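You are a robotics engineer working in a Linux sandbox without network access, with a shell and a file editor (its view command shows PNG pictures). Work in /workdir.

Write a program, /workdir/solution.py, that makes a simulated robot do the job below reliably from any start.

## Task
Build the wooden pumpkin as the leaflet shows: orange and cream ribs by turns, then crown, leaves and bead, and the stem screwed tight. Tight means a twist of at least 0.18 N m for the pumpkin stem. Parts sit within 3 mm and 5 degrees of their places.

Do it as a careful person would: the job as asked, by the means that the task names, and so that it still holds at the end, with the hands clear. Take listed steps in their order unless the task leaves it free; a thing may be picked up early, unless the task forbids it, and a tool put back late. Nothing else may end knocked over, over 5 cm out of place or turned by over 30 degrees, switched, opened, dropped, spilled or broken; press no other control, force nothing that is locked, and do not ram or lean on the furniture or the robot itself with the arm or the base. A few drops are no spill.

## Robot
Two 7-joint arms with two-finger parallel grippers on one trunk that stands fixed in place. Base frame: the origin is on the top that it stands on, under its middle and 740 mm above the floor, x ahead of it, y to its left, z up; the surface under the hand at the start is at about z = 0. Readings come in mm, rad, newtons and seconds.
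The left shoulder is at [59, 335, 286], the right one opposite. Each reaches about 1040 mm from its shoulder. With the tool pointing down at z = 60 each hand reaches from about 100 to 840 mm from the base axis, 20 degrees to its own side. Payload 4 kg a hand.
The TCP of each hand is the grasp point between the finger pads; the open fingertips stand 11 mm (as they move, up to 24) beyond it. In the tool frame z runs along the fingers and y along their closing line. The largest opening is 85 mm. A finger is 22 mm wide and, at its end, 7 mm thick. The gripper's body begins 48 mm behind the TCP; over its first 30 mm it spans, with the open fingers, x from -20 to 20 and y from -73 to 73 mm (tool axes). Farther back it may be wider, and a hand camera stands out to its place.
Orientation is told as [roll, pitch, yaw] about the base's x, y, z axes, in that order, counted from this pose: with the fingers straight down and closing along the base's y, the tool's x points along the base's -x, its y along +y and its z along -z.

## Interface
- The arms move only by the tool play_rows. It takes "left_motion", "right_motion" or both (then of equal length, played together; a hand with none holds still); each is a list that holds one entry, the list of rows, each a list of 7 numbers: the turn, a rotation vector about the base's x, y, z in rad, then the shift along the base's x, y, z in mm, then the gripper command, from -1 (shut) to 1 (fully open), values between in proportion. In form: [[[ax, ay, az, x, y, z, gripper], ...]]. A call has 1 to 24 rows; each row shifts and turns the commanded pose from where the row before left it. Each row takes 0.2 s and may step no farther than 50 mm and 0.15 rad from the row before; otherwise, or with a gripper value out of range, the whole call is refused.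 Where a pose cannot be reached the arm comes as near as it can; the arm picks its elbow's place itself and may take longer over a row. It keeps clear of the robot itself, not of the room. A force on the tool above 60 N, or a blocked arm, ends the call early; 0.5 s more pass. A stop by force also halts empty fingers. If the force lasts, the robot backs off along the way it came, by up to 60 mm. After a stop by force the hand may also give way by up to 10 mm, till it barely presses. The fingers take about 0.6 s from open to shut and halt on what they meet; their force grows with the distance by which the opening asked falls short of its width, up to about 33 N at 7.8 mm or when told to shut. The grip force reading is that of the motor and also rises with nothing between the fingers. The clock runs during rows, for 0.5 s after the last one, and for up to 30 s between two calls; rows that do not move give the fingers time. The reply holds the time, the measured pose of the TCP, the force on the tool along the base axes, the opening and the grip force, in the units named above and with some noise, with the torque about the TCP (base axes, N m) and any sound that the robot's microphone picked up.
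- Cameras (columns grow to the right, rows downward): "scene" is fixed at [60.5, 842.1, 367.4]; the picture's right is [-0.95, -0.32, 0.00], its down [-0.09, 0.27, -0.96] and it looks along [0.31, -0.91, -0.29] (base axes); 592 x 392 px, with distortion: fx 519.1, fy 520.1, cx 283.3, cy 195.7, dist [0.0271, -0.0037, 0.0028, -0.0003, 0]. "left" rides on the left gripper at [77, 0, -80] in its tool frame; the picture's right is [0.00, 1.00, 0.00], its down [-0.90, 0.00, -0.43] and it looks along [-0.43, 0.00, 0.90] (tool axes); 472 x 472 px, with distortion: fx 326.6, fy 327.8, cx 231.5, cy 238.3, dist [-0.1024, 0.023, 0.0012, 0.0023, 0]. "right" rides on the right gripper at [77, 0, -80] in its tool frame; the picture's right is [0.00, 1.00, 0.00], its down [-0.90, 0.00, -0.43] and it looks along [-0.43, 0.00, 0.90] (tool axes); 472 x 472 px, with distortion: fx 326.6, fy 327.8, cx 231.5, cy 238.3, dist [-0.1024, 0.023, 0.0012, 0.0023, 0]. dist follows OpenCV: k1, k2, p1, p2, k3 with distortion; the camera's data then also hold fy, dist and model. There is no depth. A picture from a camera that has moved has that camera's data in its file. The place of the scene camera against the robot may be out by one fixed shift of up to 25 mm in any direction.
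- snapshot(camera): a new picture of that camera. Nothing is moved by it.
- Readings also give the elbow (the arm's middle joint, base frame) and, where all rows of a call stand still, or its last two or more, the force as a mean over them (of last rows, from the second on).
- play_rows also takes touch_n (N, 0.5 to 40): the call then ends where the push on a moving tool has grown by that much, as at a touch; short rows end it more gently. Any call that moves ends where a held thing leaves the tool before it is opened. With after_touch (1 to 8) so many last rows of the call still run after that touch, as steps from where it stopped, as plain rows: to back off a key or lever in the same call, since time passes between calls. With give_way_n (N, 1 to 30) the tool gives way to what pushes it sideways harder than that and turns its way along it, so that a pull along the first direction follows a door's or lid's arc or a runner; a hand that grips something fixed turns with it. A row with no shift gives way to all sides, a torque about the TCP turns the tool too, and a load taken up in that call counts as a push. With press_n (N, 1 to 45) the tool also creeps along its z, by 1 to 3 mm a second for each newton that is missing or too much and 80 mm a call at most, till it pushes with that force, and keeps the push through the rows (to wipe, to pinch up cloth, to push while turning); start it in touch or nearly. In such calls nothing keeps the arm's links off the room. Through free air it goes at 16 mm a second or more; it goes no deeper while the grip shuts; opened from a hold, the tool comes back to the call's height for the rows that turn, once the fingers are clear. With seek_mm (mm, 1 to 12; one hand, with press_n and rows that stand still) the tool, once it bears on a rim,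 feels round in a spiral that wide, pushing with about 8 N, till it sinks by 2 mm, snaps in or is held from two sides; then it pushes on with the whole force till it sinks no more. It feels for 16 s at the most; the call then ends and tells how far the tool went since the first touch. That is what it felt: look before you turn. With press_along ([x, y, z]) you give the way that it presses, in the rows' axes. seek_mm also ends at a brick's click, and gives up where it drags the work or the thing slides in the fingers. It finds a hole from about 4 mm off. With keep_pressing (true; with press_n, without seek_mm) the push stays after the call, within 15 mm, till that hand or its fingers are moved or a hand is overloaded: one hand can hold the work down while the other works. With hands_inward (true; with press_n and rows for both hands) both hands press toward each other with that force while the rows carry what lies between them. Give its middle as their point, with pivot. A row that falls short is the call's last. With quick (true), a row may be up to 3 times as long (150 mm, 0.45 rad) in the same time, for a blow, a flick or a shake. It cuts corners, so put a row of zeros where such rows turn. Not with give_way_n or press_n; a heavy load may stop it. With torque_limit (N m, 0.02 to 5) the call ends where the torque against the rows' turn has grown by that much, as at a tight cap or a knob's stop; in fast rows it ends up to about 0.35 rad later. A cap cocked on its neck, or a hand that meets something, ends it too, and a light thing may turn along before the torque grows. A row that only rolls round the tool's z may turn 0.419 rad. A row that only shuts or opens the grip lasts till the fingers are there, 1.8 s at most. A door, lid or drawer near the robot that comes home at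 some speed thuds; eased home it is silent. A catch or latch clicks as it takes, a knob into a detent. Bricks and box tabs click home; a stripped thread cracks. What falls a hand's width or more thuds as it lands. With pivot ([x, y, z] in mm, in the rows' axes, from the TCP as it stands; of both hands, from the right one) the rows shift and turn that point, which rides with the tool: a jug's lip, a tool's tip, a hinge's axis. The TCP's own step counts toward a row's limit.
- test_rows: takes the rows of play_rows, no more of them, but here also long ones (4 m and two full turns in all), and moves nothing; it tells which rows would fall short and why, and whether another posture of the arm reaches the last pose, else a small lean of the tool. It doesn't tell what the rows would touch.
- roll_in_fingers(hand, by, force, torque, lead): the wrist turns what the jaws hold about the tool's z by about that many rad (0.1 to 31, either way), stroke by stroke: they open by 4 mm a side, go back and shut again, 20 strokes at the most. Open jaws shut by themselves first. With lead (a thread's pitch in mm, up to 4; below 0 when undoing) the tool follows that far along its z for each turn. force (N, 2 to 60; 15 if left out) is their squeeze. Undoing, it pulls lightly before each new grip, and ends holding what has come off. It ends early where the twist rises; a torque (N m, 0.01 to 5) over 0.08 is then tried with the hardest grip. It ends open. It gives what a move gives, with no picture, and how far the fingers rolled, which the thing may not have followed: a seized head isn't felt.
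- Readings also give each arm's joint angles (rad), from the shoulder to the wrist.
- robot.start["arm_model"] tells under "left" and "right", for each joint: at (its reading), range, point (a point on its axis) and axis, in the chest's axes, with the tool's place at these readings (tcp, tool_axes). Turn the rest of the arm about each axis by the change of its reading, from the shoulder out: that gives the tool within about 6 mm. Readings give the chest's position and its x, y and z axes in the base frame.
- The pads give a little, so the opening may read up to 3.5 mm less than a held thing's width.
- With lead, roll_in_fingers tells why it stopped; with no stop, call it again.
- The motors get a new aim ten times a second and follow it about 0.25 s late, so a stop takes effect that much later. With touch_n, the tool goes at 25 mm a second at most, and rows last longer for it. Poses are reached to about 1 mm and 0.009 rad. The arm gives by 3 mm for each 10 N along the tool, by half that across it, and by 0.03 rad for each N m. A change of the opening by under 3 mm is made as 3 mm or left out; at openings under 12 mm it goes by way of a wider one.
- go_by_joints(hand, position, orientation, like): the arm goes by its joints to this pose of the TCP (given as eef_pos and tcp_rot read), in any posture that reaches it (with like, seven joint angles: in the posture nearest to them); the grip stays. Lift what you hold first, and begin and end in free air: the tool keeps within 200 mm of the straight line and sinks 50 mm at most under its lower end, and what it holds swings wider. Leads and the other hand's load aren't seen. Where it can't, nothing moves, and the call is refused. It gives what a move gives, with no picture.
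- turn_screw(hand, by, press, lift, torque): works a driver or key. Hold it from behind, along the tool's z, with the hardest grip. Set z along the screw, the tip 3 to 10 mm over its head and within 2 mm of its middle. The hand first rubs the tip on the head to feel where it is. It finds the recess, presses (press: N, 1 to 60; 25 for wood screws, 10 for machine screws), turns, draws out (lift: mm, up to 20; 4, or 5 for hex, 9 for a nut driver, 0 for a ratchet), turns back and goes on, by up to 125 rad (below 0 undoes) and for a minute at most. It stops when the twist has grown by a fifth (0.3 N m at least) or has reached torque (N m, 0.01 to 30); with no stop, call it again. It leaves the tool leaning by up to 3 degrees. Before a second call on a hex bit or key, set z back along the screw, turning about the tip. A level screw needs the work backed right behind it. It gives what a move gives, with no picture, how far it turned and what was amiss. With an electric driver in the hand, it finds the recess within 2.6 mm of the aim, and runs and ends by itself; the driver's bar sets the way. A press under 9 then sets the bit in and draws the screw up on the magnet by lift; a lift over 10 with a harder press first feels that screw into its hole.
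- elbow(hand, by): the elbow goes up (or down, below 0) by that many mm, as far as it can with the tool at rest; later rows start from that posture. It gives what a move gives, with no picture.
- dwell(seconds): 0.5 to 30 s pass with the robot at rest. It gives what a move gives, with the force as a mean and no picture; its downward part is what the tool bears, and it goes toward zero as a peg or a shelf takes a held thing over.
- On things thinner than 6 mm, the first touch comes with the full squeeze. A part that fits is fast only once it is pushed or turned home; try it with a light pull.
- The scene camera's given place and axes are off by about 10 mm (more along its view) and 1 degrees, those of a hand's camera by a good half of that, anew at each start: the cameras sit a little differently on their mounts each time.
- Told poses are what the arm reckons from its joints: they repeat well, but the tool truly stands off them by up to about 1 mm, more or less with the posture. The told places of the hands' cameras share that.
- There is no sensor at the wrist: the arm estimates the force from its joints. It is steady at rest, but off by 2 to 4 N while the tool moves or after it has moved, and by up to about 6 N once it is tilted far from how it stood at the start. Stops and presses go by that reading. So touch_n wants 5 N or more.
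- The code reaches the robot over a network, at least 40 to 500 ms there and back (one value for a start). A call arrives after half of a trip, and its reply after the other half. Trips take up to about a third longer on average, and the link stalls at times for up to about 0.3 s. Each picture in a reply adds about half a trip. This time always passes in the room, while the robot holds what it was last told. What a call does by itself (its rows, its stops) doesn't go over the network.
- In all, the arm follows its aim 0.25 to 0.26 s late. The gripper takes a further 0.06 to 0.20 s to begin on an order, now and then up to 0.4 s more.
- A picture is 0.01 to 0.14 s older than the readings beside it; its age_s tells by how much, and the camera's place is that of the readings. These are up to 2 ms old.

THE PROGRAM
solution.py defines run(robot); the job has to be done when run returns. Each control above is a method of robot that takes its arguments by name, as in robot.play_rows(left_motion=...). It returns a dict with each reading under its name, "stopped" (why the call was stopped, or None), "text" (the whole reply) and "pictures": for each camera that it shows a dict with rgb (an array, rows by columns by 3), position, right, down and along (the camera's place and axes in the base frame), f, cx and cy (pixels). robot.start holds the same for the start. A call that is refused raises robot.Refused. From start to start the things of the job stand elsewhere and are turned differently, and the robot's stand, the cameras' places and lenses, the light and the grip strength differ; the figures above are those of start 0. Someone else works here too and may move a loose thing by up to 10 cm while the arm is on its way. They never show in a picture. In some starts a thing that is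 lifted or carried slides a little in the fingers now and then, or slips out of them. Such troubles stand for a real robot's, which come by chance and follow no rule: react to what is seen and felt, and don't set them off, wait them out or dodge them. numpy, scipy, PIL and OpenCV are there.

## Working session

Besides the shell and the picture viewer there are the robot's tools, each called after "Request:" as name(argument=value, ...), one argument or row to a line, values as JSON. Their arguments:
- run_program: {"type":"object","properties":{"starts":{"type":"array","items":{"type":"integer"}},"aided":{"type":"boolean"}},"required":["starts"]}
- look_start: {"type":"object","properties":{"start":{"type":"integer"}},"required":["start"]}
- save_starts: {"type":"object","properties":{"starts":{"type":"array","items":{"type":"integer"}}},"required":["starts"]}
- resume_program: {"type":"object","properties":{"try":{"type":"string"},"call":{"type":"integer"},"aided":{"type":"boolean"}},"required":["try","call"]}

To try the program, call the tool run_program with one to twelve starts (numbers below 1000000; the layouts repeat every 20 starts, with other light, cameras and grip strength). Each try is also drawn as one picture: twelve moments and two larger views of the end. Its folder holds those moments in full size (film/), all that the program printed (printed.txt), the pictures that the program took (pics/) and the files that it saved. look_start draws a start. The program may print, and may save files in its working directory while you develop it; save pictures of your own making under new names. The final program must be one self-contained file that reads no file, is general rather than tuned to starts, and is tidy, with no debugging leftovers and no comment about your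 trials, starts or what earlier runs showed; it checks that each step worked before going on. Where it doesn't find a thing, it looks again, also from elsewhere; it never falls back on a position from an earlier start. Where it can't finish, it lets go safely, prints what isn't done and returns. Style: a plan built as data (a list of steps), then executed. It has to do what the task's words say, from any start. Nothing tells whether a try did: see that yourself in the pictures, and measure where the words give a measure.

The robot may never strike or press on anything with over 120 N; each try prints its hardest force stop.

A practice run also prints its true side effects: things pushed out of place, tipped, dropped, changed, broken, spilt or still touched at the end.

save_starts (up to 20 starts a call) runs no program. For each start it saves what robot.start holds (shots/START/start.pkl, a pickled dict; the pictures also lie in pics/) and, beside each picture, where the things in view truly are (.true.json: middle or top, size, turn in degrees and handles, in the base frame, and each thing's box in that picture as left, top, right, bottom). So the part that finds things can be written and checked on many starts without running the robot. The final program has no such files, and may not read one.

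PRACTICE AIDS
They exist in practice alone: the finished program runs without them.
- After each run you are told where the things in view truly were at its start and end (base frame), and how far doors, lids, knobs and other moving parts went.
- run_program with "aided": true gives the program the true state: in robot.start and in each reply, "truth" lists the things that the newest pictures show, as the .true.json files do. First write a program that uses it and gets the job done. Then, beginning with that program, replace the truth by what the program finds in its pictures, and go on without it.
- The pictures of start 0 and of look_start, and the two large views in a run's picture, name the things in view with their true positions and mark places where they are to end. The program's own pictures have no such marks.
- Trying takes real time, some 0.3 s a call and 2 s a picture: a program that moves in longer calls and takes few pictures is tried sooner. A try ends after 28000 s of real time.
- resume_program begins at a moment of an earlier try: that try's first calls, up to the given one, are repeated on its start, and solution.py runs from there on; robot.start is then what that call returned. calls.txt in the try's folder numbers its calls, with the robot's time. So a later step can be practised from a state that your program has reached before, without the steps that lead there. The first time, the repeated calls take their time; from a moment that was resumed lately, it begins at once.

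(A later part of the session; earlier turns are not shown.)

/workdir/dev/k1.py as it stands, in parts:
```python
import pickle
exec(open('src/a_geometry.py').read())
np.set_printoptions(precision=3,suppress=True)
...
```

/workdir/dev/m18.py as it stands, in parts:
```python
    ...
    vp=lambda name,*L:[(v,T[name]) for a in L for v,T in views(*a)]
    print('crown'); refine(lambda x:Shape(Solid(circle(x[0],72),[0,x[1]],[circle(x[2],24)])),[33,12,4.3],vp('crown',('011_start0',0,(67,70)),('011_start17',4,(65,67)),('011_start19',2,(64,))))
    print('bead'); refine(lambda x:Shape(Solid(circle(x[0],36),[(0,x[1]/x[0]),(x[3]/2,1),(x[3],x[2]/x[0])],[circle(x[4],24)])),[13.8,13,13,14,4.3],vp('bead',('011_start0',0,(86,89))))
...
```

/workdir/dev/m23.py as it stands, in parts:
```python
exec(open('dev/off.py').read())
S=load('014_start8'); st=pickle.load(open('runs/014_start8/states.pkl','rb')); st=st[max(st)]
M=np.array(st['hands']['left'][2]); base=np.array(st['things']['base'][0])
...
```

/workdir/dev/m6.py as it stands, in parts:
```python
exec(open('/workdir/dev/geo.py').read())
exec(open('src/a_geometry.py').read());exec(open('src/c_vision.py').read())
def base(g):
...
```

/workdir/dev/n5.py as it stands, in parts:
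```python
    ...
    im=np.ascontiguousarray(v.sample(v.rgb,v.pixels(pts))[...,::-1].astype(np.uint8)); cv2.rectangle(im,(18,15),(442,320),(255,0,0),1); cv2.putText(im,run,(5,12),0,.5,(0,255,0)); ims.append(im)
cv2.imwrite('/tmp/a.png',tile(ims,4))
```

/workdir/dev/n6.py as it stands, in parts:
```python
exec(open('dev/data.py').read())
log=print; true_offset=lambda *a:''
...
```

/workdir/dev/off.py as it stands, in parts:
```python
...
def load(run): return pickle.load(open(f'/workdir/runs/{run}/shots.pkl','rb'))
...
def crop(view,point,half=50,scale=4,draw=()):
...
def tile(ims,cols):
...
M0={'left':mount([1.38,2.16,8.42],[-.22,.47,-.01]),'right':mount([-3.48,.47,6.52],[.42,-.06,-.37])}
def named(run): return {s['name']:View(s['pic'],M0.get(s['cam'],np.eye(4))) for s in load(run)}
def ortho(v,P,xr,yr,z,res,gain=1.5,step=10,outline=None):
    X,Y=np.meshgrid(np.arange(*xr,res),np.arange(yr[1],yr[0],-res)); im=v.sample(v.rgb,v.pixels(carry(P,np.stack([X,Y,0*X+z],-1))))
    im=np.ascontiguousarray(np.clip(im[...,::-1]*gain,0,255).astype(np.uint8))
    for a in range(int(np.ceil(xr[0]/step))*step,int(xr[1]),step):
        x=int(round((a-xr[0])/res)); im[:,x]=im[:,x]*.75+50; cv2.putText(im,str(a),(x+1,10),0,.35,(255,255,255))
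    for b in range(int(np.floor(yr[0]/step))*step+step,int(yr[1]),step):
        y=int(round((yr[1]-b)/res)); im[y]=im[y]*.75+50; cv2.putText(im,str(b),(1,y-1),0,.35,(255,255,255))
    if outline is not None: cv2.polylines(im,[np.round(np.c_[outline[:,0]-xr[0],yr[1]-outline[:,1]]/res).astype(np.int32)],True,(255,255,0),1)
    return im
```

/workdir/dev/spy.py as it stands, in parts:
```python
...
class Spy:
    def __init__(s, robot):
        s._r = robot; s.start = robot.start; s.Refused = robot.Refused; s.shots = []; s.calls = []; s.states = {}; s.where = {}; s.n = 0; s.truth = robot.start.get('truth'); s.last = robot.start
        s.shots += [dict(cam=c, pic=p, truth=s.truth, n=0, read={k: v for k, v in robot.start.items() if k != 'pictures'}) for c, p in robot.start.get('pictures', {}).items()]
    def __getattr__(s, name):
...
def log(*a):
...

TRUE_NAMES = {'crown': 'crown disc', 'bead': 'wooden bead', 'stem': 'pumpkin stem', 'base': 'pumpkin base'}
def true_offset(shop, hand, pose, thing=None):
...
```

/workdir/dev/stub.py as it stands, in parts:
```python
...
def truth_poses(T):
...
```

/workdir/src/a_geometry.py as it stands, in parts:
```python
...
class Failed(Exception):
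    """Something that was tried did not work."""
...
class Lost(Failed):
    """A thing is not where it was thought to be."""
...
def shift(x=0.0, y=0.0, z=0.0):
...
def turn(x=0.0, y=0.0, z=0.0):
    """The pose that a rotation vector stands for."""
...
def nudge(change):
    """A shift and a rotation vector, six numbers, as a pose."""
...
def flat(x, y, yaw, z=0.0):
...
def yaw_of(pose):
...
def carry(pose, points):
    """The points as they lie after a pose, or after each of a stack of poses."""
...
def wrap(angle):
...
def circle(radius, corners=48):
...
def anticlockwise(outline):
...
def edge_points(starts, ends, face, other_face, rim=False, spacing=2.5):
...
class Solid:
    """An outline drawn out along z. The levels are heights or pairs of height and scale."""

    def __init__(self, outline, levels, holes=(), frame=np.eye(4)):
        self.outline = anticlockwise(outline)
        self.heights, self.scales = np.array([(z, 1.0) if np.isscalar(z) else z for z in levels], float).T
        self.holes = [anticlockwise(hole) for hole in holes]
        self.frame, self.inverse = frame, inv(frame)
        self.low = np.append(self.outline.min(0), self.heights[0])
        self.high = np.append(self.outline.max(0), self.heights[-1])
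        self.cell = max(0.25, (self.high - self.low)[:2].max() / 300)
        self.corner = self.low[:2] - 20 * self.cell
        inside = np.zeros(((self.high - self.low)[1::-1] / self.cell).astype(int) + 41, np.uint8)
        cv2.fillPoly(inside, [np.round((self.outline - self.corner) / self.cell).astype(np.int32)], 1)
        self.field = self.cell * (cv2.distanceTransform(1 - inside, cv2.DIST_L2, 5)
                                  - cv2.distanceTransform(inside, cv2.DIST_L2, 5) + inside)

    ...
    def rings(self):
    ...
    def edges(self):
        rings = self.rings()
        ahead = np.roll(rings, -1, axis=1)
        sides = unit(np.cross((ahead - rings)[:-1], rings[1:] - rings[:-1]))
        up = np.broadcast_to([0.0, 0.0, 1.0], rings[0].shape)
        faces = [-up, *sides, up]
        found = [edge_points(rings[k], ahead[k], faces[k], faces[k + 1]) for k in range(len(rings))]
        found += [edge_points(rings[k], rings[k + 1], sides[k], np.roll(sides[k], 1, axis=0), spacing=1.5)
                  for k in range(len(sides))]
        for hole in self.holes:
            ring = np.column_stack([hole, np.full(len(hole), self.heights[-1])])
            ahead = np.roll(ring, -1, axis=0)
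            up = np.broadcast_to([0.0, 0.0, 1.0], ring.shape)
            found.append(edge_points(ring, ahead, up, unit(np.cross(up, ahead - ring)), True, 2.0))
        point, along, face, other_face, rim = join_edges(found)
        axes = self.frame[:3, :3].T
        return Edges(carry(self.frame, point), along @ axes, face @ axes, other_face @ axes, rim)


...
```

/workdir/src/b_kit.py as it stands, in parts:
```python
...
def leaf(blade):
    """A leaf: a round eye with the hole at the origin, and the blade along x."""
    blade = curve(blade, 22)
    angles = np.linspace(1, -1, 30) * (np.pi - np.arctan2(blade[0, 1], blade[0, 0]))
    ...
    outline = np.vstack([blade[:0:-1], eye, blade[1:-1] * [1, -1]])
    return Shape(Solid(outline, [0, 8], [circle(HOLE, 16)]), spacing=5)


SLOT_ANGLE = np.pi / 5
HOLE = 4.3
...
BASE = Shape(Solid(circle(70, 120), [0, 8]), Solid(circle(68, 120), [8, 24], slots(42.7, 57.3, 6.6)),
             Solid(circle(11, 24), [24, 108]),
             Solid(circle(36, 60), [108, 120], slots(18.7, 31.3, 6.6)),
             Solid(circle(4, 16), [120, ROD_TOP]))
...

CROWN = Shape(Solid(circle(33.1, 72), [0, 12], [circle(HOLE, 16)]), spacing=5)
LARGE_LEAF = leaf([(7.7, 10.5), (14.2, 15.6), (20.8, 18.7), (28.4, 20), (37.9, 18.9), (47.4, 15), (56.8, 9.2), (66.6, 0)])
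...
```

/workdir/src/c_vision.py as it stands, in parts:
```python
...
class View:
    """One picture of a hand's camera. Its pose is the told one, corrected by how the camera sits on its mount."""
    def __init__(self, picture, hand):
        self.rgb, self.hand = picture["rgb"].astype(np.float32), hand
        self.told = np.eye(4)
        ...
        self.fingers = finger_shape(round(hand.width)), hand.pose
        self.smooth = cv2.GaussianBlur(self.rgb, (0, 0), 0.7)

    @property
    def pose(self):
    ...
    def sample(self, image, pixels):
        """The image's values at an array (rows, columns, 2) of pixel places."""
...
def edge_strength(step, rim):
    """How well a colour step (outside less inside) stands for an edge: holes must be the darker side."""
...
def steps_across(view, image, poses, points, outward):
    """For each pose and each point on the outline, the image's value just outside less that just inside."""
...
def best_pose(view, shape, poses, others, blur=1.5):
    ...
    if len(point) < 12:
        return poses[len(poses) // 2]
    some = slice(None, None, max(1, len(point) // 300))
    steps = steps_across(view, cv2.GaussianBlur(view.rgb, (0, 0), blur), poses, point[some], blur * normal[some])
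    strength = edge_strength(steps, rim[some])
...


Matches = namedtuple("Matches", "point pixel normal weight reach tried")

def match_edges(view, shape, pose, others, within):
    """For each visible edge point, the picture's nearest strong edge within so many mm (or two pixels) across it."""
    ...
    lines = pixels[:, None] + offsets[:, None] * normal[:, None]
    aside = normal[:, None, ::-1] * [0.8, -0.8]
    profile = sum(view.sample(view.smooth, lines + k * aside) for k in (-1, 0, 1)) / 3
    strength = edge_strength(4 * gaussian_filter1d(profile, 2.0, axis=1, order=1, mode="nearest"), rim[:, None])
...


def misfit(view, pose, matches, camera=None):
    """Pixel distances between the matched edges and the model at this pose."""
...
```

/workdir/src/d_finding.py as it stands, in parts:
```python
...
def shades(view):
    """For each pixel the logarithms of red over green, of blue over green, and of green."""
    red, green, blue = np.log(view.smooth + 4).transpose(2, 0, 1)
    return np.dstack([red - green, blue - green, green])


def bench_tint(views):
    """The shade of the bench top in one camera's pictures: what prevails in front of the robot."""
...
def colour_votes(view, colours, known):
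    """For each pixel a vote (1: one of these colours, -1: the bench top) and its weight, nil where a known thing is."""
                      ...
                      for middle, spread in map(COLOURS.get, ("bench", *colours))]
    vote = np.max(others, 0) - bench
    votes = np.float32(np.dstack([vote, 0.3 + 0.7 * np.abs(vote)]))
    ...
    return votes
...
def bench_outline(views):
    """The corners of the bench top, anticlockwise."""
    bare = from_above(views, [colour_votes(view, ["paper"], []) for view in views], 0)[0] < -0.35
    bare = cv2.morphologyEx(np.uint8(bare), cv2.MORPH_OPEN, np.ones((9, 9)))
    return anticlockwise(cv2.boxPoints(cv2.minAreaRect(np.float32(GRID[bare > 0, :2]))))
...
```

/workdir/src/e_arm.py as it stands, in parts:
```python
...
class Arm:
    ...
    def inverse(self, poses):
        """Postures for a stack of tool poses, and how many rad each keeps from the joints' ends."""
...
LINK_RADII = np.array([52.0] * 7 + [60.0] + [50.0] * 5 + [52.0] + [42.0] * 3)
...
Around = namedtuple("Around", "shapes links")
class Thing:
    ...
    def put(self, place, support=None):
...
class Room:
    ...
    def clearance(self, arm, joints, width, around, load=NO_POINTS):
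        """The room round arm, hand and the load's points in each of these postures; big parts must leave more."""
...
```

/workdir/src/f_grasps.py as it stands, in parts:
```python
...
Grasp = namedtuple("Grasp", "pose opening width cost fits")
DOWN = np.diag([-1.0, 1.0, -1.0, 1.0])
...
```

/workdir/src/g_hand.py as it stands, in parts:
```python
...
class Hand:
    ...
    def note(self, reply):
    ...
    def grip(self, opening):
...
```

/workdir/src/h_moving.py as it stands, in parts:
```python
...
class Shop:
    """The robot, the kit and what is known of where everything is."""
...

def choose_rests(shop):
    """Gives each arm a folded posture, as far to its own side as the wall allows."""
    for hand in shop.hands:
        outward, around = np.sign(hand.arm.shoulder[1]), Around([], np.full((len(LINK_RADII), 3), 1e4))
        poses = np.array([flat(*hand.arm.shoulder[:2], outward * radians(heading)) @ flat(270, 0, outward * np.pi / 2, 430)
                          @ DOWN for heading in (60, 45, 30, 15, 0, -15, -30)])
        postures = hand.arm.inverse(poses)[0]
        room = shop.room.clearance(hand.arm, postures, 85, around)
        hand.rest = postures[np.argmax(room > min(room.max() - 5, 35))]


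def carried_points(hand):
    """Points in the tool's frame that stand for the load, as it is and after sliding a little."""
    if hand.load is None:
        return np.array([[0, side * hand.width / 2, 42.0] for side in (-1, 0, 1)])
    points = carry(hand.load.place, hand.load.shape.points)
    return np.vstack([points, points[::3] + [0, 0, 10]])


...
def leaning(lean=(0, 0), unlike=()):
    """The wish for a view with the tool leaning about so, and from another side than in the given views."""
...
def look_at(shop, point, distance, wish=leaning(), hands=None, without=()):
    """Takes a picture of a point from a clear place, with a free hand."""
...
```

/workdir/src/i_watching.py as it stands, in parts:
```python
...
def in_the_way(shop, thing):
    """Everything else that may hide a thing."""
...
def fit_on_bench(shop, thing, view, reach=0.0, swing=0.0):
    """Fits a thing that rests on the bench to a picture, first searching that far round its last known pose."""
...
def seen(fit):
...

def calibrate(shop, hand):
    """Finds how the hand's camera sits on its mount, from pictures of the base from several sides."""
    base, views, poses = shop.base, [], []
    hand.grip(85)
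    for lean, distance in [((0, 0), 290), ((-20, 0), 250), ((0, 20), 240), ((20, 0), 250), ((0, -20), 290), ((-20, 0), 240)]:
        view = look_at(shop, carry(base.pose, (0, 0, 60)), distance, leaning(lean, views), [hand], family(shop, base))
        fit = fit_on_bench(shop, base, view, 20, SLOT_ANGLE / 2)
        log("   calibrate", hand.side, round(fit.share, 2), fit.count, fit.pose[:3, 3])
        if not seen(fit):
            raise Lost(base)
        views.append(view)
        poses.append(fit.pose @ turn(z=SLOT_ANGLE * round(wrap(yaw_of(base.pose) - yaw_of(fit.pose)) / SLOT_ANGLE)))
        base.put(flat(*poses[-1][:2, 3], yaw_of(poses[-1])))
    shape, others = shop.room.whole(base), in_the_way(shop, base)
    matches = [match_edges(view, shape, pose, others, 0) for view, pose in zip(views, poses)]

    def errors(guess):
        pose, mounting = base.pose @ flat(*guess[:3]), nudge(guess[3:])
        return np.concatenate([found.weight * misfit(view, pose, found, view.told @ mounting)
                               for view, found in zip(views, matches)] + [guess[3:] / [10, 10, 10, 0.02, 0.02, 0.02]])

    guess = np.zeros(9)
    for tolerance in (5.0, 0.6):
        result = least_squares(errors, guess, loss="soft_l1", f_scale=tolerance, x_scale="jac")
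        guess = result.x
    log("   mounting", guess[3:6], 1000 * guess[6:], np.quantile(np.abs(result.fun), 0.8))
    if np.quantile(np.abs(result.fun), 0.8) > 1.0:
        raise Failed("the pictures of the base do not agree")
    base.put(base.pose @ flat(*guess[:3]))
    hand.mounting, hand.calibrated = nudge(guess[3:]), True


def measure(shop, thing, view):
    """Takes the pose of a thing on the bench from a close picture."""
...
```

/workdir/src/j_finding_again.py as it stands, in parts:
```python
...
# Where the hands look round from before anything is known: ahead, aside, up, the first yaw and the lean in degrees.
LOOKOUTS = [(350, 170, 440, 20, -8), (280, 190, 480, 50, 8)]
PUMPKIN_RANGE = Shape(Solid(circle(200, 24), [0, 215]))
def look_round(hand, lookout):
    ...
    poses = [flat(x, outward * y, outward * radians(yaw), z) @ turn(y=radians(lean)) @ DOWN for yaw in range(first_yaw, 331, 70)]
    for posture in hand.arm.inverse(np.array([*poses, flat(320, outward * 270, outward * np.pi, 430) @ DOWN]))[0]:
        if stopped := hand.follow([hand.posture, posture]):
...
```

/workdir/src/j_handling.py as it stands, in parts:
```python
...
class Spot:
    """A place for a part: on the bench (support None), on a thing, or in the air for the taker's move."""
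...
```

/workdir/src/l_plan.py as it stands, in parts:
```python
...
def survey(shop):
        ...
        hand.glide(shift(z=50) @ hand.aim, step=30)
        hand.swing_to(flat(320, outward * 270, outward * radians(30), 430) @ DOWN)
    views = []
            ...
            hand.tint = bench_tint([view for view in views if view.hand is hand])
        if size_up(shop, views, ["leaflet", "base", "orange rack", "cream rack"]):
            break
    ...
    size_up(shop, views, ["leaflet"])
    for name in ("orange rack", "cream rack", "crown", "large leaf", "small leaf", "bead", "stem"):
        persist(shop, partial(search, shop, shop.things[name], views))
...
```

```bash
cd /workdir; grep -n -B3 -A3 MISHAP runs/020_start126/log.txt | cut -c1-220; cat > dev/n7.py <<'E'
exec(open('dev/off.py').read())
run=sys.argv[1]; a,b=int(sys.argv[2]),int(sys.argv[3])
C=pickle.load(open(f'runs/{run}/calls.pkl','rb'))
for n,name,k,r in C:
    if a<=n<=b:
        sd='left' if 'left_motion' in k or k.get('hand')=='left' else 'right'
        print(n,name,sd,len(k.get(sd+'_motion',[[]])[0]),round(r['time'],1),r[sd+'_eef_pos'],np.array(r[sd+'_tcp_rot']),np.array(r[sd+'_joint angles']),r[sd+'_elbow'],r[sd+'_wrist_force'],r[sd+'_width'],(r['stopped'] or '')[:90])
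E
python dev/n7.py 020_start126 55 82; python dev/n7.py 020_start139 50 70;  python - <<'E'
import pickle
for r in ('126','139'):
    st=pickle.load(open(f'/workdir/runs/020_start{r}/states.pkl','rb'))
    for n,s in st.items(): print(r,n,s['wall'],[h[4] for h in s['hands'].values()])
E
```

```text
13-   calibrate left 0.88 710 [ 373.17 -102.32    1.9 ]
14-   calibrate left 0.93 605 [379.51 -96.12   5.48]
15-   [71] play_rows STOPPED: stopped in row 23 (left hand): the arm was blocked (upper arm on something outside); the commanded pose is now the measured one
16:MISHAP Failed('stopped in row 23 (left hand): the arm was blocked (upper arm on something outside); the commanded pose is now the measured one') call 71
17-checkpoint 71 mishap t 156.0
18-   calibrate left 0.9 594 [372.46 -96.32   4.02]
19-   calibrate left 0.94 761 [380.07 -92.75   2.09]
56 play_rows right 24 120.8 [398.7, -64.8, 203.1] [-0.   -0.35 -2.1 ] [ 0.72  0.62 -0.03  1.39  0.12  1.47  0.27] [249.0, -173.1, 627.9] [-0.7, 0.8, 1.0] 85.1 
57 dwell right 0 121.9 [398.4, -64.9, 202.9] [-0.   -0.35 -2.1 ] [ 0.72  0.62 -0.03  1.39  0.12  1.47  0.27] [249.0, -173.1, 627.9] [-0.9, 0.5, 1.0] 85.1 
59 play_rows left 1 123.5 [329.7, 329.7, 429.7] [0.   0.   1.57] [ 0.56 -0.13  0.47  1.57  0.06  1.68  1.49] [19.2, 362.1, 703.1] [-0.7, -0.8, 0.6] 85.1 
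60 play_rows right 22 129.4 [196.0, -564.7, 429.8] [ 0.   -0.   -2.62] [-0.55 -0.12  0.42  1.57  0.05  1.68  1.5 ] [14.9, -309.0, 704.0] [-0.4, 0.4, 0.7] 85.1 
61 play_rows left 20 134.3 [370.0, -95.6, 257.5] [ 0.   -0.   -0.34] [ 0.96  0.55  0.04  1.26 -0.02  1.32  2.56] [190.9, 152.1, 643.9] [-0.6, -1.0, -0.1] 85.1 
62 dwell right 0 135.3 [195.9, -564.7, 429.7] [ 0.    0.   -2.62] [-0.55 -0.12  0.42  1.57  0.05  1.68  1.5 ] [14.9, -309.0, 704.0] [-0.7, 0.5, 0.7] 85.1 
64 play_rows left 16 140.0 [348.6, -139.0, 210.3] [-0.01 -0.35  1.05] [ 1.37  0.82  0.45  1.03 -0.02  1.52  1.07] [128.2, 27.0, 569.9] [-1.3, -1.0, -0.1] 85.1 
65 dwell right 0 141.1 [195.9, -564.7, 429.7] [ 0.    0.   -2.62] [-0.55 -0.12  0.42  1.57  0.05  1.68  1.5 ] [14.9, -309.0, 704.0] [-0.7, 0.4, 0.7] 85.1 
67 play_rows left 24 147.6 [309.9, -108.7, 199.9] [ 0.09  0.47 -2.88] [ 2.02  0.74  1.16  1.7  -0.3   0.88 -1.13] [-56.1, 67.2, 593.1] [0.5, -1.9, 0.5] 85.1 
68 play_rows left 4 149.0 [298.1, -100.2, 189.9] [ 0.36  0.34 -2.38] [ 2.11  0.73  1.23  1.83 -0.41  0.75 -1.52] [-79.0, 79.1, 593.9] [-0.9, -0.9, -0.5] 85.1 
69 dwell right 0 150.1 [195.9, -564.7, 429.8] [ 0.    0.   -2.62] [-0.55 -0.12  0.42  1.57  0.05  1.68  1.5 ] [15.1, -309.3, 704.0] [-0.6, 0.4, 0.7] 85.1 
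71 play_rows left 24 156.0 [365.2, 292.7, 404.2] [-0.07 -0.07  1.97] [ 1.45 -0.14  1.09  1.61  0.22  1.59  0.82] [63.1, 383.0, 702.9] [-1.1, 0.4, -0.4] 85.1 stopped in row 23 (left hand): the arm was blocked (upper arm on something outside); the c
72 play_rows left 1 156.8 [365.2, 292.7, 404.3] [-0.07 -0.07  1.97] [ 1.45 -0.14  1.09  1.61  0.22  1.59  0.82] [63.1, 383.0, 702.9] [-0.7, 0.4, -0.1] 85.1 
73 play_rows left 20 161.6 [371.9, -96.2, 257.0] [ 0.  0. -0.] [ 1.3   0.61  0.66  1.27 -0.37  1.38  2.49] [132.0, 97.0, 629.1] [-0.7, 0.1, 0.2] 85.1 
74 dwell right 0 162.7 [195.9, -564.7, 429.7] [ 0.    0.   -2.62] [-0.55 -0.12  0.42  1.57  0.05  1.68  1.5 ] [15.1, -309.3, 704.0] [-0.7, 0.3, 0.7] 85.1 
76 play_rows left 24 168.8 [375.5, -64.1, 269.9] [0.22 0.   2.81] [ 1.48  0.66  1.26  1.49 -0.85  1.48  0.15] [92.9, 69.1, 613.9] [-1.5, -0.1, 0.5] 85.1 
77 play_rows left 17 172.8 [381.5, -44.4, 210.3] [-0.01 -0.35 -1.75] [ 1.49  0.85  1.51  1.75 -1.2   1.54 -1.18] [97.0, 10.0, 557.0] [-2.6, 0.1, 1.9] 85.1 
78 dwell right 0 173.8 [195.9, -564.7, 429.7] [ 0.    0.   -2.62] [-0.55 -0.12  0.42  1.57  0.05  1.68  1.5 ] [15.1, -309.3, 704.0] [-0.6, 0.2, 0.7] 85.1 
80 play_rows left 24 180.6 [358.3, 223.1, 424.2] [0.02 0.04 1.93] [ 2.11  0.09  1.97  1.51 -0.12  1.66  1.07] [51.2, 286.1, 704.0] [-0.9, -1.0, -0.4] 85.1 
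81 play_rows left 6 182.4 [329.8, 330.9, 430.2] [-0.    0.    1.57] [ 2.08  0.21  2.4   1.58 -0.14  1.71  1.88] [30.1, 243.0, 697.0] [-0.5, -0.3, 1.0] 85.1 
82 go_by_joints left 0 189.2 [329.9, 329.8, 430.5] [0.   0.   1.57] [ 0.02 -0.1   0.02  1.56  0.    1.69  1.58] [18.1, 335.9, 704.9] [-0.4, 0.2, -0.1] 85.1 
50 dwell right 0 100.3 [428.2, -55.4, 208.2] [-0.    0.34 -2.44] [ 0.59  0.26 -0.03  1.98 -0.04  0.56  0.1 ] [152.1, -273.9, 692.9] [1.1, -4.3, 1.2] 85.1 
52 play_rows right 15 105.0 [417.0, -47.7, 245.9] [-0.35 -0.    2.09] [ 1.05  0.2   0.41  1.93 -0.05  0.69 -1.68] [106.9, -260.0, 698.0] [1.0, -3.2, 0.3] 85.1 
53 dwell right 0 106.1 [416.9, -47.8, 245.9] [-0.35  0.    2.1 ] [ 1.05  0.2   0.41  1.93 -0.05  0.69 -1.67] [106.9, -260.0, 698.0] [1.1, -3.2, 0.3] 85.1 
55 play_rows right 24 112.3 [389.4, -21.4, 237.6] [ 0.32 -0.02 -1.35] [ 0.82  0.26 -0.09  1.86  0.33  0.82  0.69] [136.3, -256.1, 692.9] [0.6, -4.0, 0.6] 85.1 
56 play_rows right 14 115.7 [435.0, -9.1, 203.6] [-0.   -0.35  0.  ] [ 0.67  0.41 -0.28  1.78  0.54  0.82  1.89] [195.9, -231.1, 672.1] [-1.1, -3.4, 1.5] 85.1 
57 dwell right 0 116.8 [434.5, -9.2, 204.0] [ 0.   -0.35 -0.  ] [ 0.67  0.41 -0.28  1.78  0.54  0.82  1.88] [195.0, -231.0, 672.0] [-0.5, -4.3, 2.0] 85.1 
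59 play_rows left 1 117.8 [329.7, 330.3, 430.1] [0.   0.   1.57] [ 0.56 -0.13  0.47  1.57  0.06  1.69  1.49] [18.9, 363.1, 702.8] [-0.5, 1.0, 0.2] 85.1 
60 play_rows right 24 124.3 [256.5, -545.0, 408.5] [-0.   -0.   -2.38] [-0.36 -0.07  0.43  1.6   0.03  1.61  1.55] [32.1, -326.0, 705.9] [-0.9, -2.0, -0.3] 85.1 
61 play_rows right 2 126.0 [194.8, -563.9, 430.1] [ 0.    0.   -2.61] [-0.44 -0.14  0.51  1.58  0.07  1.68  1.49] [7.9, -312.1, 703.1] [-0.9, -2.6, -0.9] 85.1 
62 play_rows left 11 130.5 [329.5, 330.1, 491.0] [0.   0.   1.57] [ 0.55 -0.1   0.48  1.35  0.04  1.88  1.51] [31.2, 355.0, 705.0] [-1.1, 0.5, 0.5] 85.1 
63 play_rows left 3 131.9 [329.5, 330.7, 430.2] [0.   0.   1.57] [ 0.54 -0.13  0.46  1.57  0.05  1.69  1.5 ] [20.0, 361.1, 704.0] [-0.7, 1.6, -0.2] 85.1 
126 71 [0.009008672167931683, 0.9999594210895614, 0.0, 417.0998022381834] [[0.0, -0.10078762495125693, -0.0, 1.5599662818754119, -2.254729711178996e-05, 1.682477212843542, 1.5705634780324083], [-1.0471975511965976, -0.10100664992036112, -0.0, 1.5600269492276597, 0.00012045123509936981, 1.6825001578063952, -1.5708778347850612]]
126 117 [0.0, 1.0, 0.0, 419.9998779296875] [[0.0, -0.10078762495125693, -0.0, 1.5599662818754119, -2.254729711178996e-05, 1.682477212843542, 1.5705634780324083], [-1.0471975511965976, -0.10100664992036112, -0.0, 1.5600269492276597, 0.00012045123509936981, 1.6825001578063952, -1.5708778347850612]]
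139 61 [0.022574788715024257, 0.9997451569847547, 0.0, 382.39069057660635] [[0.0, -0.10082419249790853, -0.0, 1.5599989719008538, 0.0001217658768734728, 1.6823982761308551, 1.5707485131667123], [-1.0471975511965976, -0.10095130167380706, -0.0, 1.5600368684890062, -7.391114375145099e-05, 1.6825613460340738, -1.5705618824302718]]
```

```bash
cd /workdir; cat > dev/data.py <<'E'
exec(open('/workdir/dev/off.py').read())
RUNS=[f'019_start{s}' for s in (101,104,105,106,109,110,111,112,114,116,118,119)]+['014_start0','014_start2','014_start3','014_start8','015_start7','018_start13','009_start15','011_start17']+[f'020_start{s}' for s in (121,124,126,128,129,130,131,133,137,139)]
TRUTHS=pickle.load(open('/workdir/dev/truths.pkl','rb'))
class FakeRobot:
    Refused=KeyError; n=0; last={'time':0}; truth=[]
    def __init__(s,d): s.start=d
def survey_of(run):
    S=load(run); d=dict(S[0]['read']); d['pictures']={s['cam']:s['pic'] for s in S[:3]}
    shop=Shop(FakeRobot(d))
    P=truth_poses(TRUTHS[int(run.split('start')[1])%20])
    return shop,[view_of(shop,s) for s in S[3:13]],P
def view_of(shop,s):
    h=shop.hands[s['cam']=='right']; h.load,l=None,h.load; h.note({**s['read'],'stopped':None}); h.load=l; shop.robot.truth=s['truth']; return View(s['pic'],h)
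_spy=open('/workdir/dev/spy.py').read(); exec(_spy[_spy.index('TRUE_NAMES ='):]); log=print; checkpoint=lambda *a:None
def state_of(run,n=None):
    """shop as at the last checkpoint <= n, and shots by call number"""
    S=load(run); ST=pickle.load(open(f'/workdir/runs/{run}/states.pkl','rb')); k=max(k for k in ST if n is None or k<=n); st=ST[k]
    d=dict(S[0]['read']); d['pictures']={s['cam']:s['pic'] for s in S[:3]}; shop=Shop(FakeRobot(d)); A=lambda a: None if a is None else np.array(a)
    C=[c for c in pickle.load(open(f'/workdir/runs/{run}/calls.pkl','rb')) if c[0]<=k]
    by={**shop.things, **{h.side: h for h in shop.hands}, None: None}
    for h in shop.hands: h.note({**C[-1][3]})
    for nm,(p,s) in st['things'].items(): shop.things[nm].put(A(p),by[s])
    for h,t in zip(shop.hands,st['tints']):
        a,h.opening,m,h.calibrated,r,c,l,g=st['hands'][h.side]; h.grasp=g and Grasp(A(g[0]),*g[1:]); h.aim,h.mounting,h.rest,h.camera,h.load,h.tint=A(a),A(m),A(r),A(c),by[l],A(t)
    for nm,v in st['seats'].items(): shop.things[nm].seat=v and Spot(A(v[0]),by[v[1]])
    shop.room.bench=A(st['bench']); shop.room.wall=A(st['wall']); shop.working=by[st['working']]
    return shop,{s['n']:s for s in S}
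E
cat > dev/n8.py <<'E'
exec(open('dev/data.py').read())
ims=[]
for run,name,k in [('020_start124','large leaf',0),('020_start124','small leaf',0),('020_start129','large leaf',0),('020_start130','small leaf',0),('020_start121','stem',0),('020_start133','small leaf',0),('020_start131','large leaf',0),('020_start133','large leaf',0)]:
    shop,S=state_of(run); t=shop.things[name]
    n0=[int(l.split()[-1]) for l in open(f'runs/{run}/log.txt') if l.startswith('   search '+name) and '400 call' not in l][k]
    v=view_of(shop,S[min(n for n in S if n>n0)])
    P=truth_poses(shop.robot.truth)[name]
    t.put(P); f=fit_on_bench(shop,t,v); t.put(P); g=fit_on_bench(shop,t,v,15,.25)
    print(run,name,f.share,g.share,(inv(P)@f.pose)[:2,3],(inv(P)@g.pose)[:2,3])
    ims.append(crop(v,t.middle,70,3,[(t.shape,g.pose,[])]))
cv2.imwrite('/tmp/a.png',np.clip(tile(ims,4)*1.3,0,255))
E
export OMP_NUM_THREADS=1; timeout 300 python dev/n8.py
```

```text
020_start124 large leaf 0.6082474226804123 0.7010309278350515 [-0.07  0.96] [-0.09  0.96]
020_start124 small leaf 0.7731958762886598 0.7731958762886598 [-0.6   0.75] [-0.6   0.75]
020_start129 large leaf 0.8556701030927835 0.711340206185567 [0.08 1.22] [0.33 1.31]
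020_start130 small leaf 0.7010309278350515 0.7010309278350515 [-0.04 -1.03] [-0.02 -1.03]
020_start121 stem 0.6813186813186813 0.6813186813186813 [-0.08  1.  ] [-0.08  1.  ]
020_start133 small leaf 0.7010309278350515 0.6907216494845361 [-0.54 -0.6 ] [-0.54 -0.6 ]
020_start131 large leaf 0.6907216494845361 0.7525773195876289 [-0.53 -0.31] [-0.52 -0.29]
020_start133 large leaf 0.7731958762886598 0.7628865979381443 [-0.86 -1.08] [-0.85 -1.11][ WARN:0@2.031] global loadsave.cpp:1063 imwrite_ Unsupported depth image for selected encoder is fallbacked to CV_8U.
```

View /tmp/a.png

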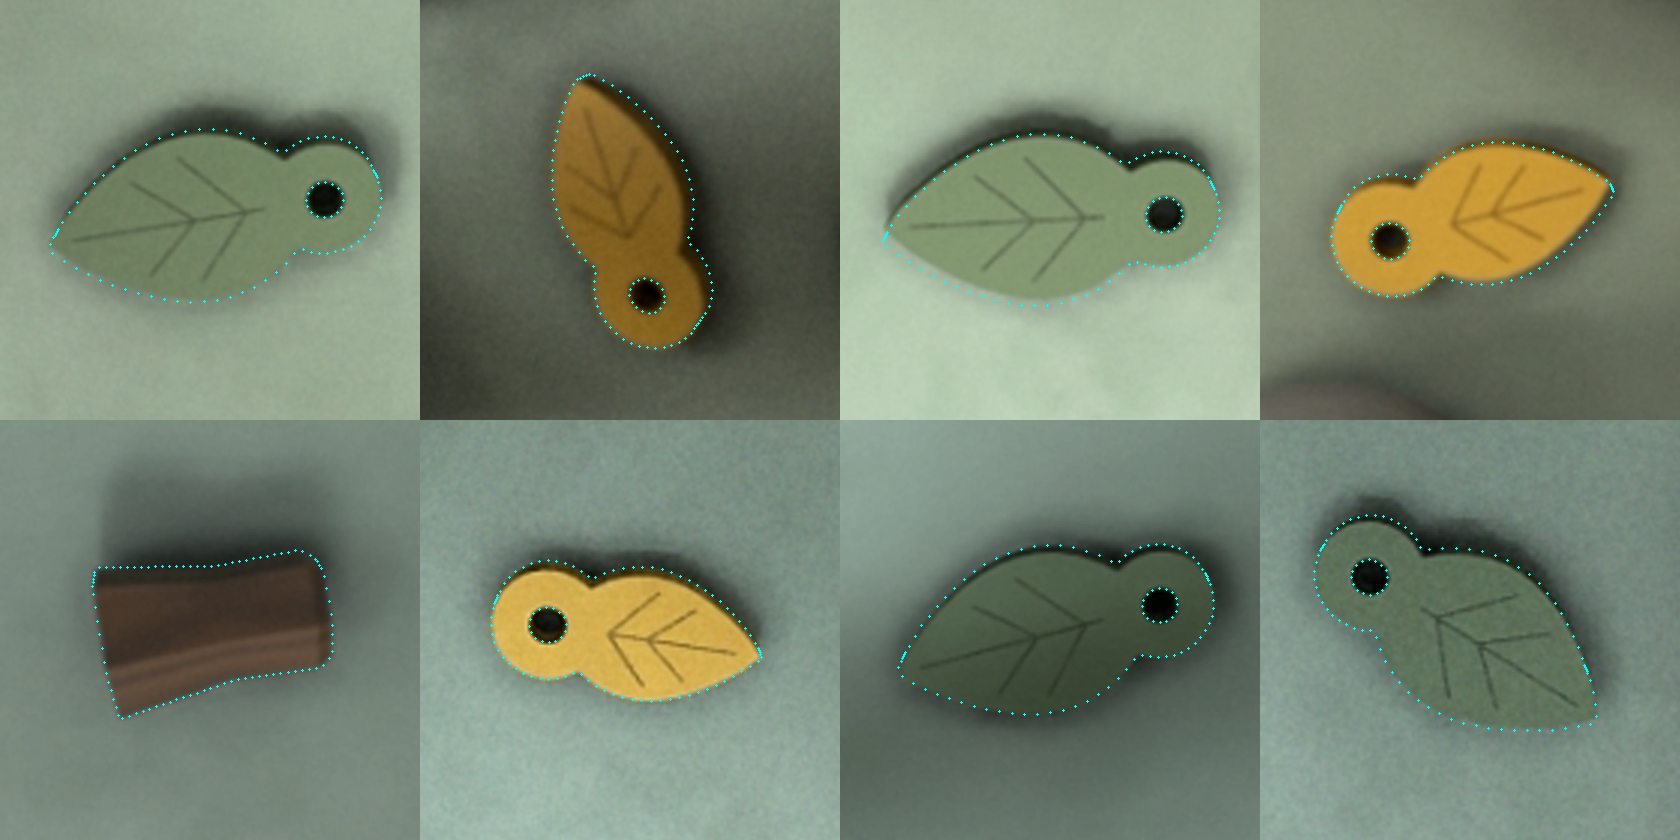

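```bash
cd /workdir; python - <<'E'
p='src/a_geometry.py'; s=open(p).read()
s=s.replace('''    """An outline drawn out along z. The levels are heights or pairs of height and scale."""

    def __init__(self, outline, levels, holes=(), frame=np.eye(4)):
        self.outline = anticlockwise(outline)
''','''    """An outline drawn out along z. The levels are heights or pairs of height and scale.

    A plate is known by its top edge alone, as the lower one melts into its shadow.
    """

    def __init__(self, outline, levels, holes=(), frame=np.eye(4), plate=False):
        self.outline, self.plate = anticlockwise(outline), plate
''')
s=s.replace('''        faces = [-up, *sides, up]
        found = [edge_points(rings[k], ahead[k], faces[k], faces[k + 1]) for k in range(len(rings))]
''','''        faces = [(-up, -up), (0.01 * sides[0] - up, up)] if self.plate else zip([-up, *sides], [*sides, up])
        found = [edge_points(ring, following, *pair) for ring, following, pair in zip(rings, ahead, faces)]
''')
open(p,'w').write(s)
p='src/b_kit.py'; s=open(p).read()
s=s.replace("Solid(outline, [0, 8], [circle(HOLE, 16)])","Solid(outline, [0, 8], [circle(HOLE, 16)], plate=True)")
s=s.replace("Solid(circle(33.1, 72), [0, 12], [circle(HOLE, 16)])","Solid(circle(33.1, 72), [0, 12], [circle(HOLE, 16)], plate=True)")
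open(p,'w').write(s)

p='src/c_vision.py'; s=open(p).read()
a=s.index('    some = slice(None, None, max(1, len(point) // 300))'); b=s.index('Matches = ')
s=s[:a]+'''    some, image = slice(None, None, max(1, len(point) // 300)), cv2.GaussianBlur(view.rgb, (0, 0), blur)
    strengths = (edge_strength(steps_across(view, image, batch, point[some], blur * normal[some]), rim[some])
                 for batch in np.array_split(poses, 1 + len(poses) // 200))
    return poses[np.concatenate([(strength / (strength + 10)).sum(1) for strength in strengths]).argmax()]


'''+s[b:]
s=s.replace('''        self.rgb, self.hand = picture["rgb"].astype(np.float32), hand''','''        self.rgb, self.hand = picture["rgb"], hand''')
s=s.replace('''        self.smooth = cv2.GaussianBlur(self.rgb, (0, 0), 0.7)

''','''
    def blurred(self, blur=0.7):
        return cv2.GaussianBlur(np.float32(self.rgb), (0, 0), blur)

''')
s=s.replace("cv2.GaussianBlur(view.rgb, (0, 0), blur)","view.blurred(blur)")
s=s.replace('''    aside = normal[:, None, ::-1] * [0.8, -0.8]
    profile = sum(view.sample(view.smooth, lines''','''    aside, image = normal[:, None, ::-1] * [0.8, -0.8], view.blurred()
    profile = sum(view.sample(image, lines''')
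open(p,'w').write(s)

p='src/d_finding.py'; s=open(p).read()
s=s.replace("np.log(view.smooth + 4)","np.log(view.blurred() + 4)")
s=s.replace('''[colour_votes(view, ["paper"], []) for view in views], 0)[0] < -0.35
    bare = cv2.morphologyEx(np.uint8(bare), cv2.MORPH_OPEN, np.ones((9, 9)))''','''[colour_votes(view, [], []) for view in views], 0)[0] < -0.3
    bare = cv2.morphologyEx(np.uint8(bare), cv2.MORPH_OPEN, np.ones((7, 7)))''')
s=s.replace("vote = np.max(others, 0) - bench","vote = np.max([0 * bench, *others], 0) - bench")
open(p,'w').write(s)

p='src/i_watching.py'; s=open(p).read()
a=s.index('def calibrate'); b=s.index('def measure')
s=s[:a]+'''def calibrate(shop, hand):
    """Finds how the hand's camera sits on its mount, from pictures of the base from several sides."""
    base, first, views, matches = shop.base, shop.base.pose, [], []

    def errors(guess):
        pose, mounting = first @ flat(*guess[:3]), nudge(guess[3:])
        return np.concatenate([found.weight * misfit(view, pose, found, view.told @ mounting)
                               for view, found in zip(views, matches)] + [guess / [30, 30, 1, 3, 3, 3, 0.005, 0.005, 0.005]])

    hand.grip(85)
    guess, hand.mounting = np.zeros(9), np.eye(4)
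    for lean, distance in [((0, 0), 290), ((-20, 0), 250), ((0, 20), 240), ((20, 0), 250), ((0, -20), 290), ((-20, 0), 240)]:
        view = look_at(shop, carry(base.pose, (0, 0, 60)), distance, leaning(lean, views), [hand], [base])
        fit = fit_on_bench(shop, base, view, 26, SLOT_ANGLE / 2)
        log("   calibrate", hand.side, round(fit.share, 2), fit.count, fit.pose[:3, 3])
        if not seen(fit):
            raise Lost(base)
        pose = fit.pose @ turn(z=SLOT_ANGLE * round(wrap(yaw_of(base.pose) - yaw_of(fit.pose)) / SLOT_ANGLE))
        views.append(view)
        matches.append(match_edges(view, BASE, pose, in_the_way(shop, base), 0))
        for tolerance in (5.0, 0.6):
            result = least_squares(errors, guess, loss="soft_l1", f_scale=tolerance, x_scale="jac")
            guess = result.x
        base.put(first @ flat(*guess[:3]))
        hand.mounting = nudge(guess[3:])
    log("   mounting", guess[3:6], 1000 * guess[6:], np.quantile(np.abs(result.fun), 0.8))
    if np.quantile(np.abs(result.fun), 0.8) > 0.7:
        raise Failed("the pictures of the base do not agree")
    hand.calibrated = True


'''+s[b:]
open(p,'w').write(s)

p='src/h_moving.py'; s=open(p).read()
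a=s.index('def choose_rests'); b=s.index('def carried_points')
s=s[:a]+'''def choose_rests(shop):
    """Gives each arm a folded posture, as far to its own side as the wall allows.

    An arm that stands by the wall must not lean back, as its elbow may then swing to any side.
    """
    for hand in shop.hands:
        outward, around = np.sign(hand.arm.shoulder[1]), Around([], np.full((len(LINK_RADII), 3), 1e4))
        cramped = shop.room.distance(hand.arm.shoulder[None], [], 0)[0] < 260
        if cramped:
            hand.arm.low[1] = 0.06
        poses = np.array([flat(*hand.arm.shoulder[:2], outward * radians(heading))
                          @ flat(370 if cramped else 270, 0, outward * np.pi / 2, 430) @ DOWN for heading in range(60, -31, -15)])
        postures = hand.arm.inverse(poses)[0]
        room = shop.room.clearance(hand.arm, postures, 85, around)
        hand.rest = postures[np.argmax(room > min(room.max() - 5, 35))]


'''+s[b:]
open(p,'w').write(s)

p='src/j_finding_again.py'; s=open(p).read()
s=s.replace("[(350, 170, 440, 20, -8), (280, 190, 480, 50, 8)]","[(350, 170, 440, 20, -8), (330, 80, 470, 50, 8)]")
s=s.replace("flat(320, outward * 270, outward * np.pi, 430)","flat(375, outward * 240, outward * np.pi, 430)")
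open(p,'w').write(s)
p='src/l_plan.py'; s=open(p).read()
s=s.replace("flat(320, outward * 270, outward * radians(30), 430)","flat(375, outward * 240, outward * radians(30), 430)")
open(p,'w').write(s)
p='dev/off.py'; s=open(p).read()
s=s.replace("M0={","#M0={").replace("def named","#def named").replace("im=v.sample(v.rgb","im=v.sample(np.float32(v.rgb)")
open(p,'w').write(s)
E
cat > dev/n9.py <<'E'
exec(open('dev/data.py').read())
log=lambda *a:None
E={}
for run in RUNS[20:29]:
  for name in ('crown','large leaf','small leaf'):
    shop,S=state_of(run); t=shop.things[name]
    n0=[int(l.split()[-1]) for l in open(f'runs/{run}/log.txt') if l.startswith('   search '+name) and '400 call' not in l][0]
    v=view_of(shop,S[min(n for n in S if n>n0)])
    P=truth_poses(shop.robot.truth)[name]
    t.put(shift(3,-2)@P@turn(z=.05)); g=fit_on_bench(shop,t,v,15,.25)
    E.setdefault(name,[]).append((g.share,norm(carry(g.pose,t.shape.middle)-carry(P,t.shape.middle)),np.degrees(wrap(yaw_of(g.pose)-yaw_of(P)))*(name!='crown')))
for k,v in E.items(): print(k,'\n',np.array(v).T)
for i in range(30):
    run=RUNS[i]; shop,views,P=survey_of(run); T=shop.things
    for h in shop.hands: h.tint=bench_tint([v for v in views if v.hand is h])
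    B=bench_outline(views)
    u=-P['cream rack'][:3,1]; mid=P['cream rack'][:3,3]+P['cream rack'][:3,0]*290.5; v=np.cross((0,0,1),u)
    U=(B-mid[:2])@u[:2]; V=(B-mid[:2])@v[:2]; print(run,np.sort(U).round(),np.sort(V).round())
E
export OMP_NUM_THREADS=1; timeout 500 python dev/n9.py
```

```text
crown 
 [[0.97 1.   1.   0.91 0.97 0.98 1.   1.   0.93]
 [0.26 0.59 0.14 1.05 0.84 1.14 1.32 0.61 1.23]
 [0.   0.   0.   0.   0.   0.   0.   0.   0.  ]]
large leaf 
 [[ 1.    1.    0.97  0.99  0.99  0.99  0.81  1.    0.99]
 [ 0.49  0.77  1.08  0.34  1.17  0.87  0.6   1.35  0.89]
 [ 0.13 -0.27  0.18  0.28 -0.16 -0.19  0.29 -0.05 -0.34]]
small leaf 
 [[ 0.97  0.98  1.    1.    0.97  0.95  0.98  1.    0.99]
 [ 1.11  0.94  1.52  0.36  0.66  0.86  0.38  0.73  0.54]
 [ 0.12  0.16  0.21 -0.38  0.82  0.38  0.58  0.48 -0.31]]
019_start101 [-385. -372.  477.  490.] [-719. -711.  705.  713.]
019_start104 [-386. -357.  470.  499.] [-721. -703.  695.  712.]
019_start105 [-373. -359.  472.  486.] [-702. -693.  688.  697.]
019_start106 [-379. -375.  494.  499.] [-599. -595.  719.  722.]
019_start109 [-380. -380.  500.  500.] [-712. -712.  696.  696.]
019_start110 [-388. -388.  483.  483.] [-721. -721.  718.  718.]
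019_start111 [-370. -364.  471.  477.] [-692. -689.  696.  700.]
019_start112 [-384. -369.  483.  497.] [-723. -714.  708.  716.]
019_start114 [-372. -372.  488.  488.] [-710. -710.  710.  710.]
019_start116 [-360. -360.  472.  472.] [-696. -696.  680.  680.]
019_start118 [-374. -365.  477.  486.] [-703. -697.  694.  699.]
019_start119 [-374. -374.  486.  486.] [-596. -595.  700.  700.]
014_start0 [-376. -376.  492.  492.] [-709. -709.  730.  730.]
014_start2 [-380. -376.  488.  492.] [-715. -712.  718.  721.]
014_start3 [-381. -368.  479.  492.] [-708. -700.  705.  712.]
014_start8 [-377. -365.  480.  492.] [-710. -703.  696.  704.]
015_start7 [-370. -366.  482.  487.] [-703. -700.  701.  704.]
018_start13 [-374. -361.  476.  489.] [-710. -702.  696.  704.]
009_start15 [-374. -374.  494.  494.] [-724. -724.  713.  713.]
011_start17 [-381. -358.  475.  498.] [-704. -690.  700.  714.]
020_start121 [-389. -372.  486.  504.] [-720. -709.  720.  730.]
020_start124 [-382. -373.  482.  491.] [-721. -715.  709.  714.]
020_start126 [-378. -367.  476.  486.] [-602. -595.  692.  699.]
020_start128 [-372. -372.  488.  488.] [-700. -700.  696.  696.]
020_start129 [-384. -375.  482.  491.] [-712. -707.  696.  702.]
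020_start130 [-387. -373.  472.  485.] [-711. -703.  721.  729.]
020_start131 [-364. -364.  480.  480.] [-698. -698.  694.  694.]
020_start133 [-368. -368.  484.  484.] [-700. -700.  696.  696.]
020_start137 [-370. -366.  477.  481.] [-697. -695.  689.  691.]
020_start139 [-379. -374.  485.  490.] [-599. -595.  714.  717.]
```

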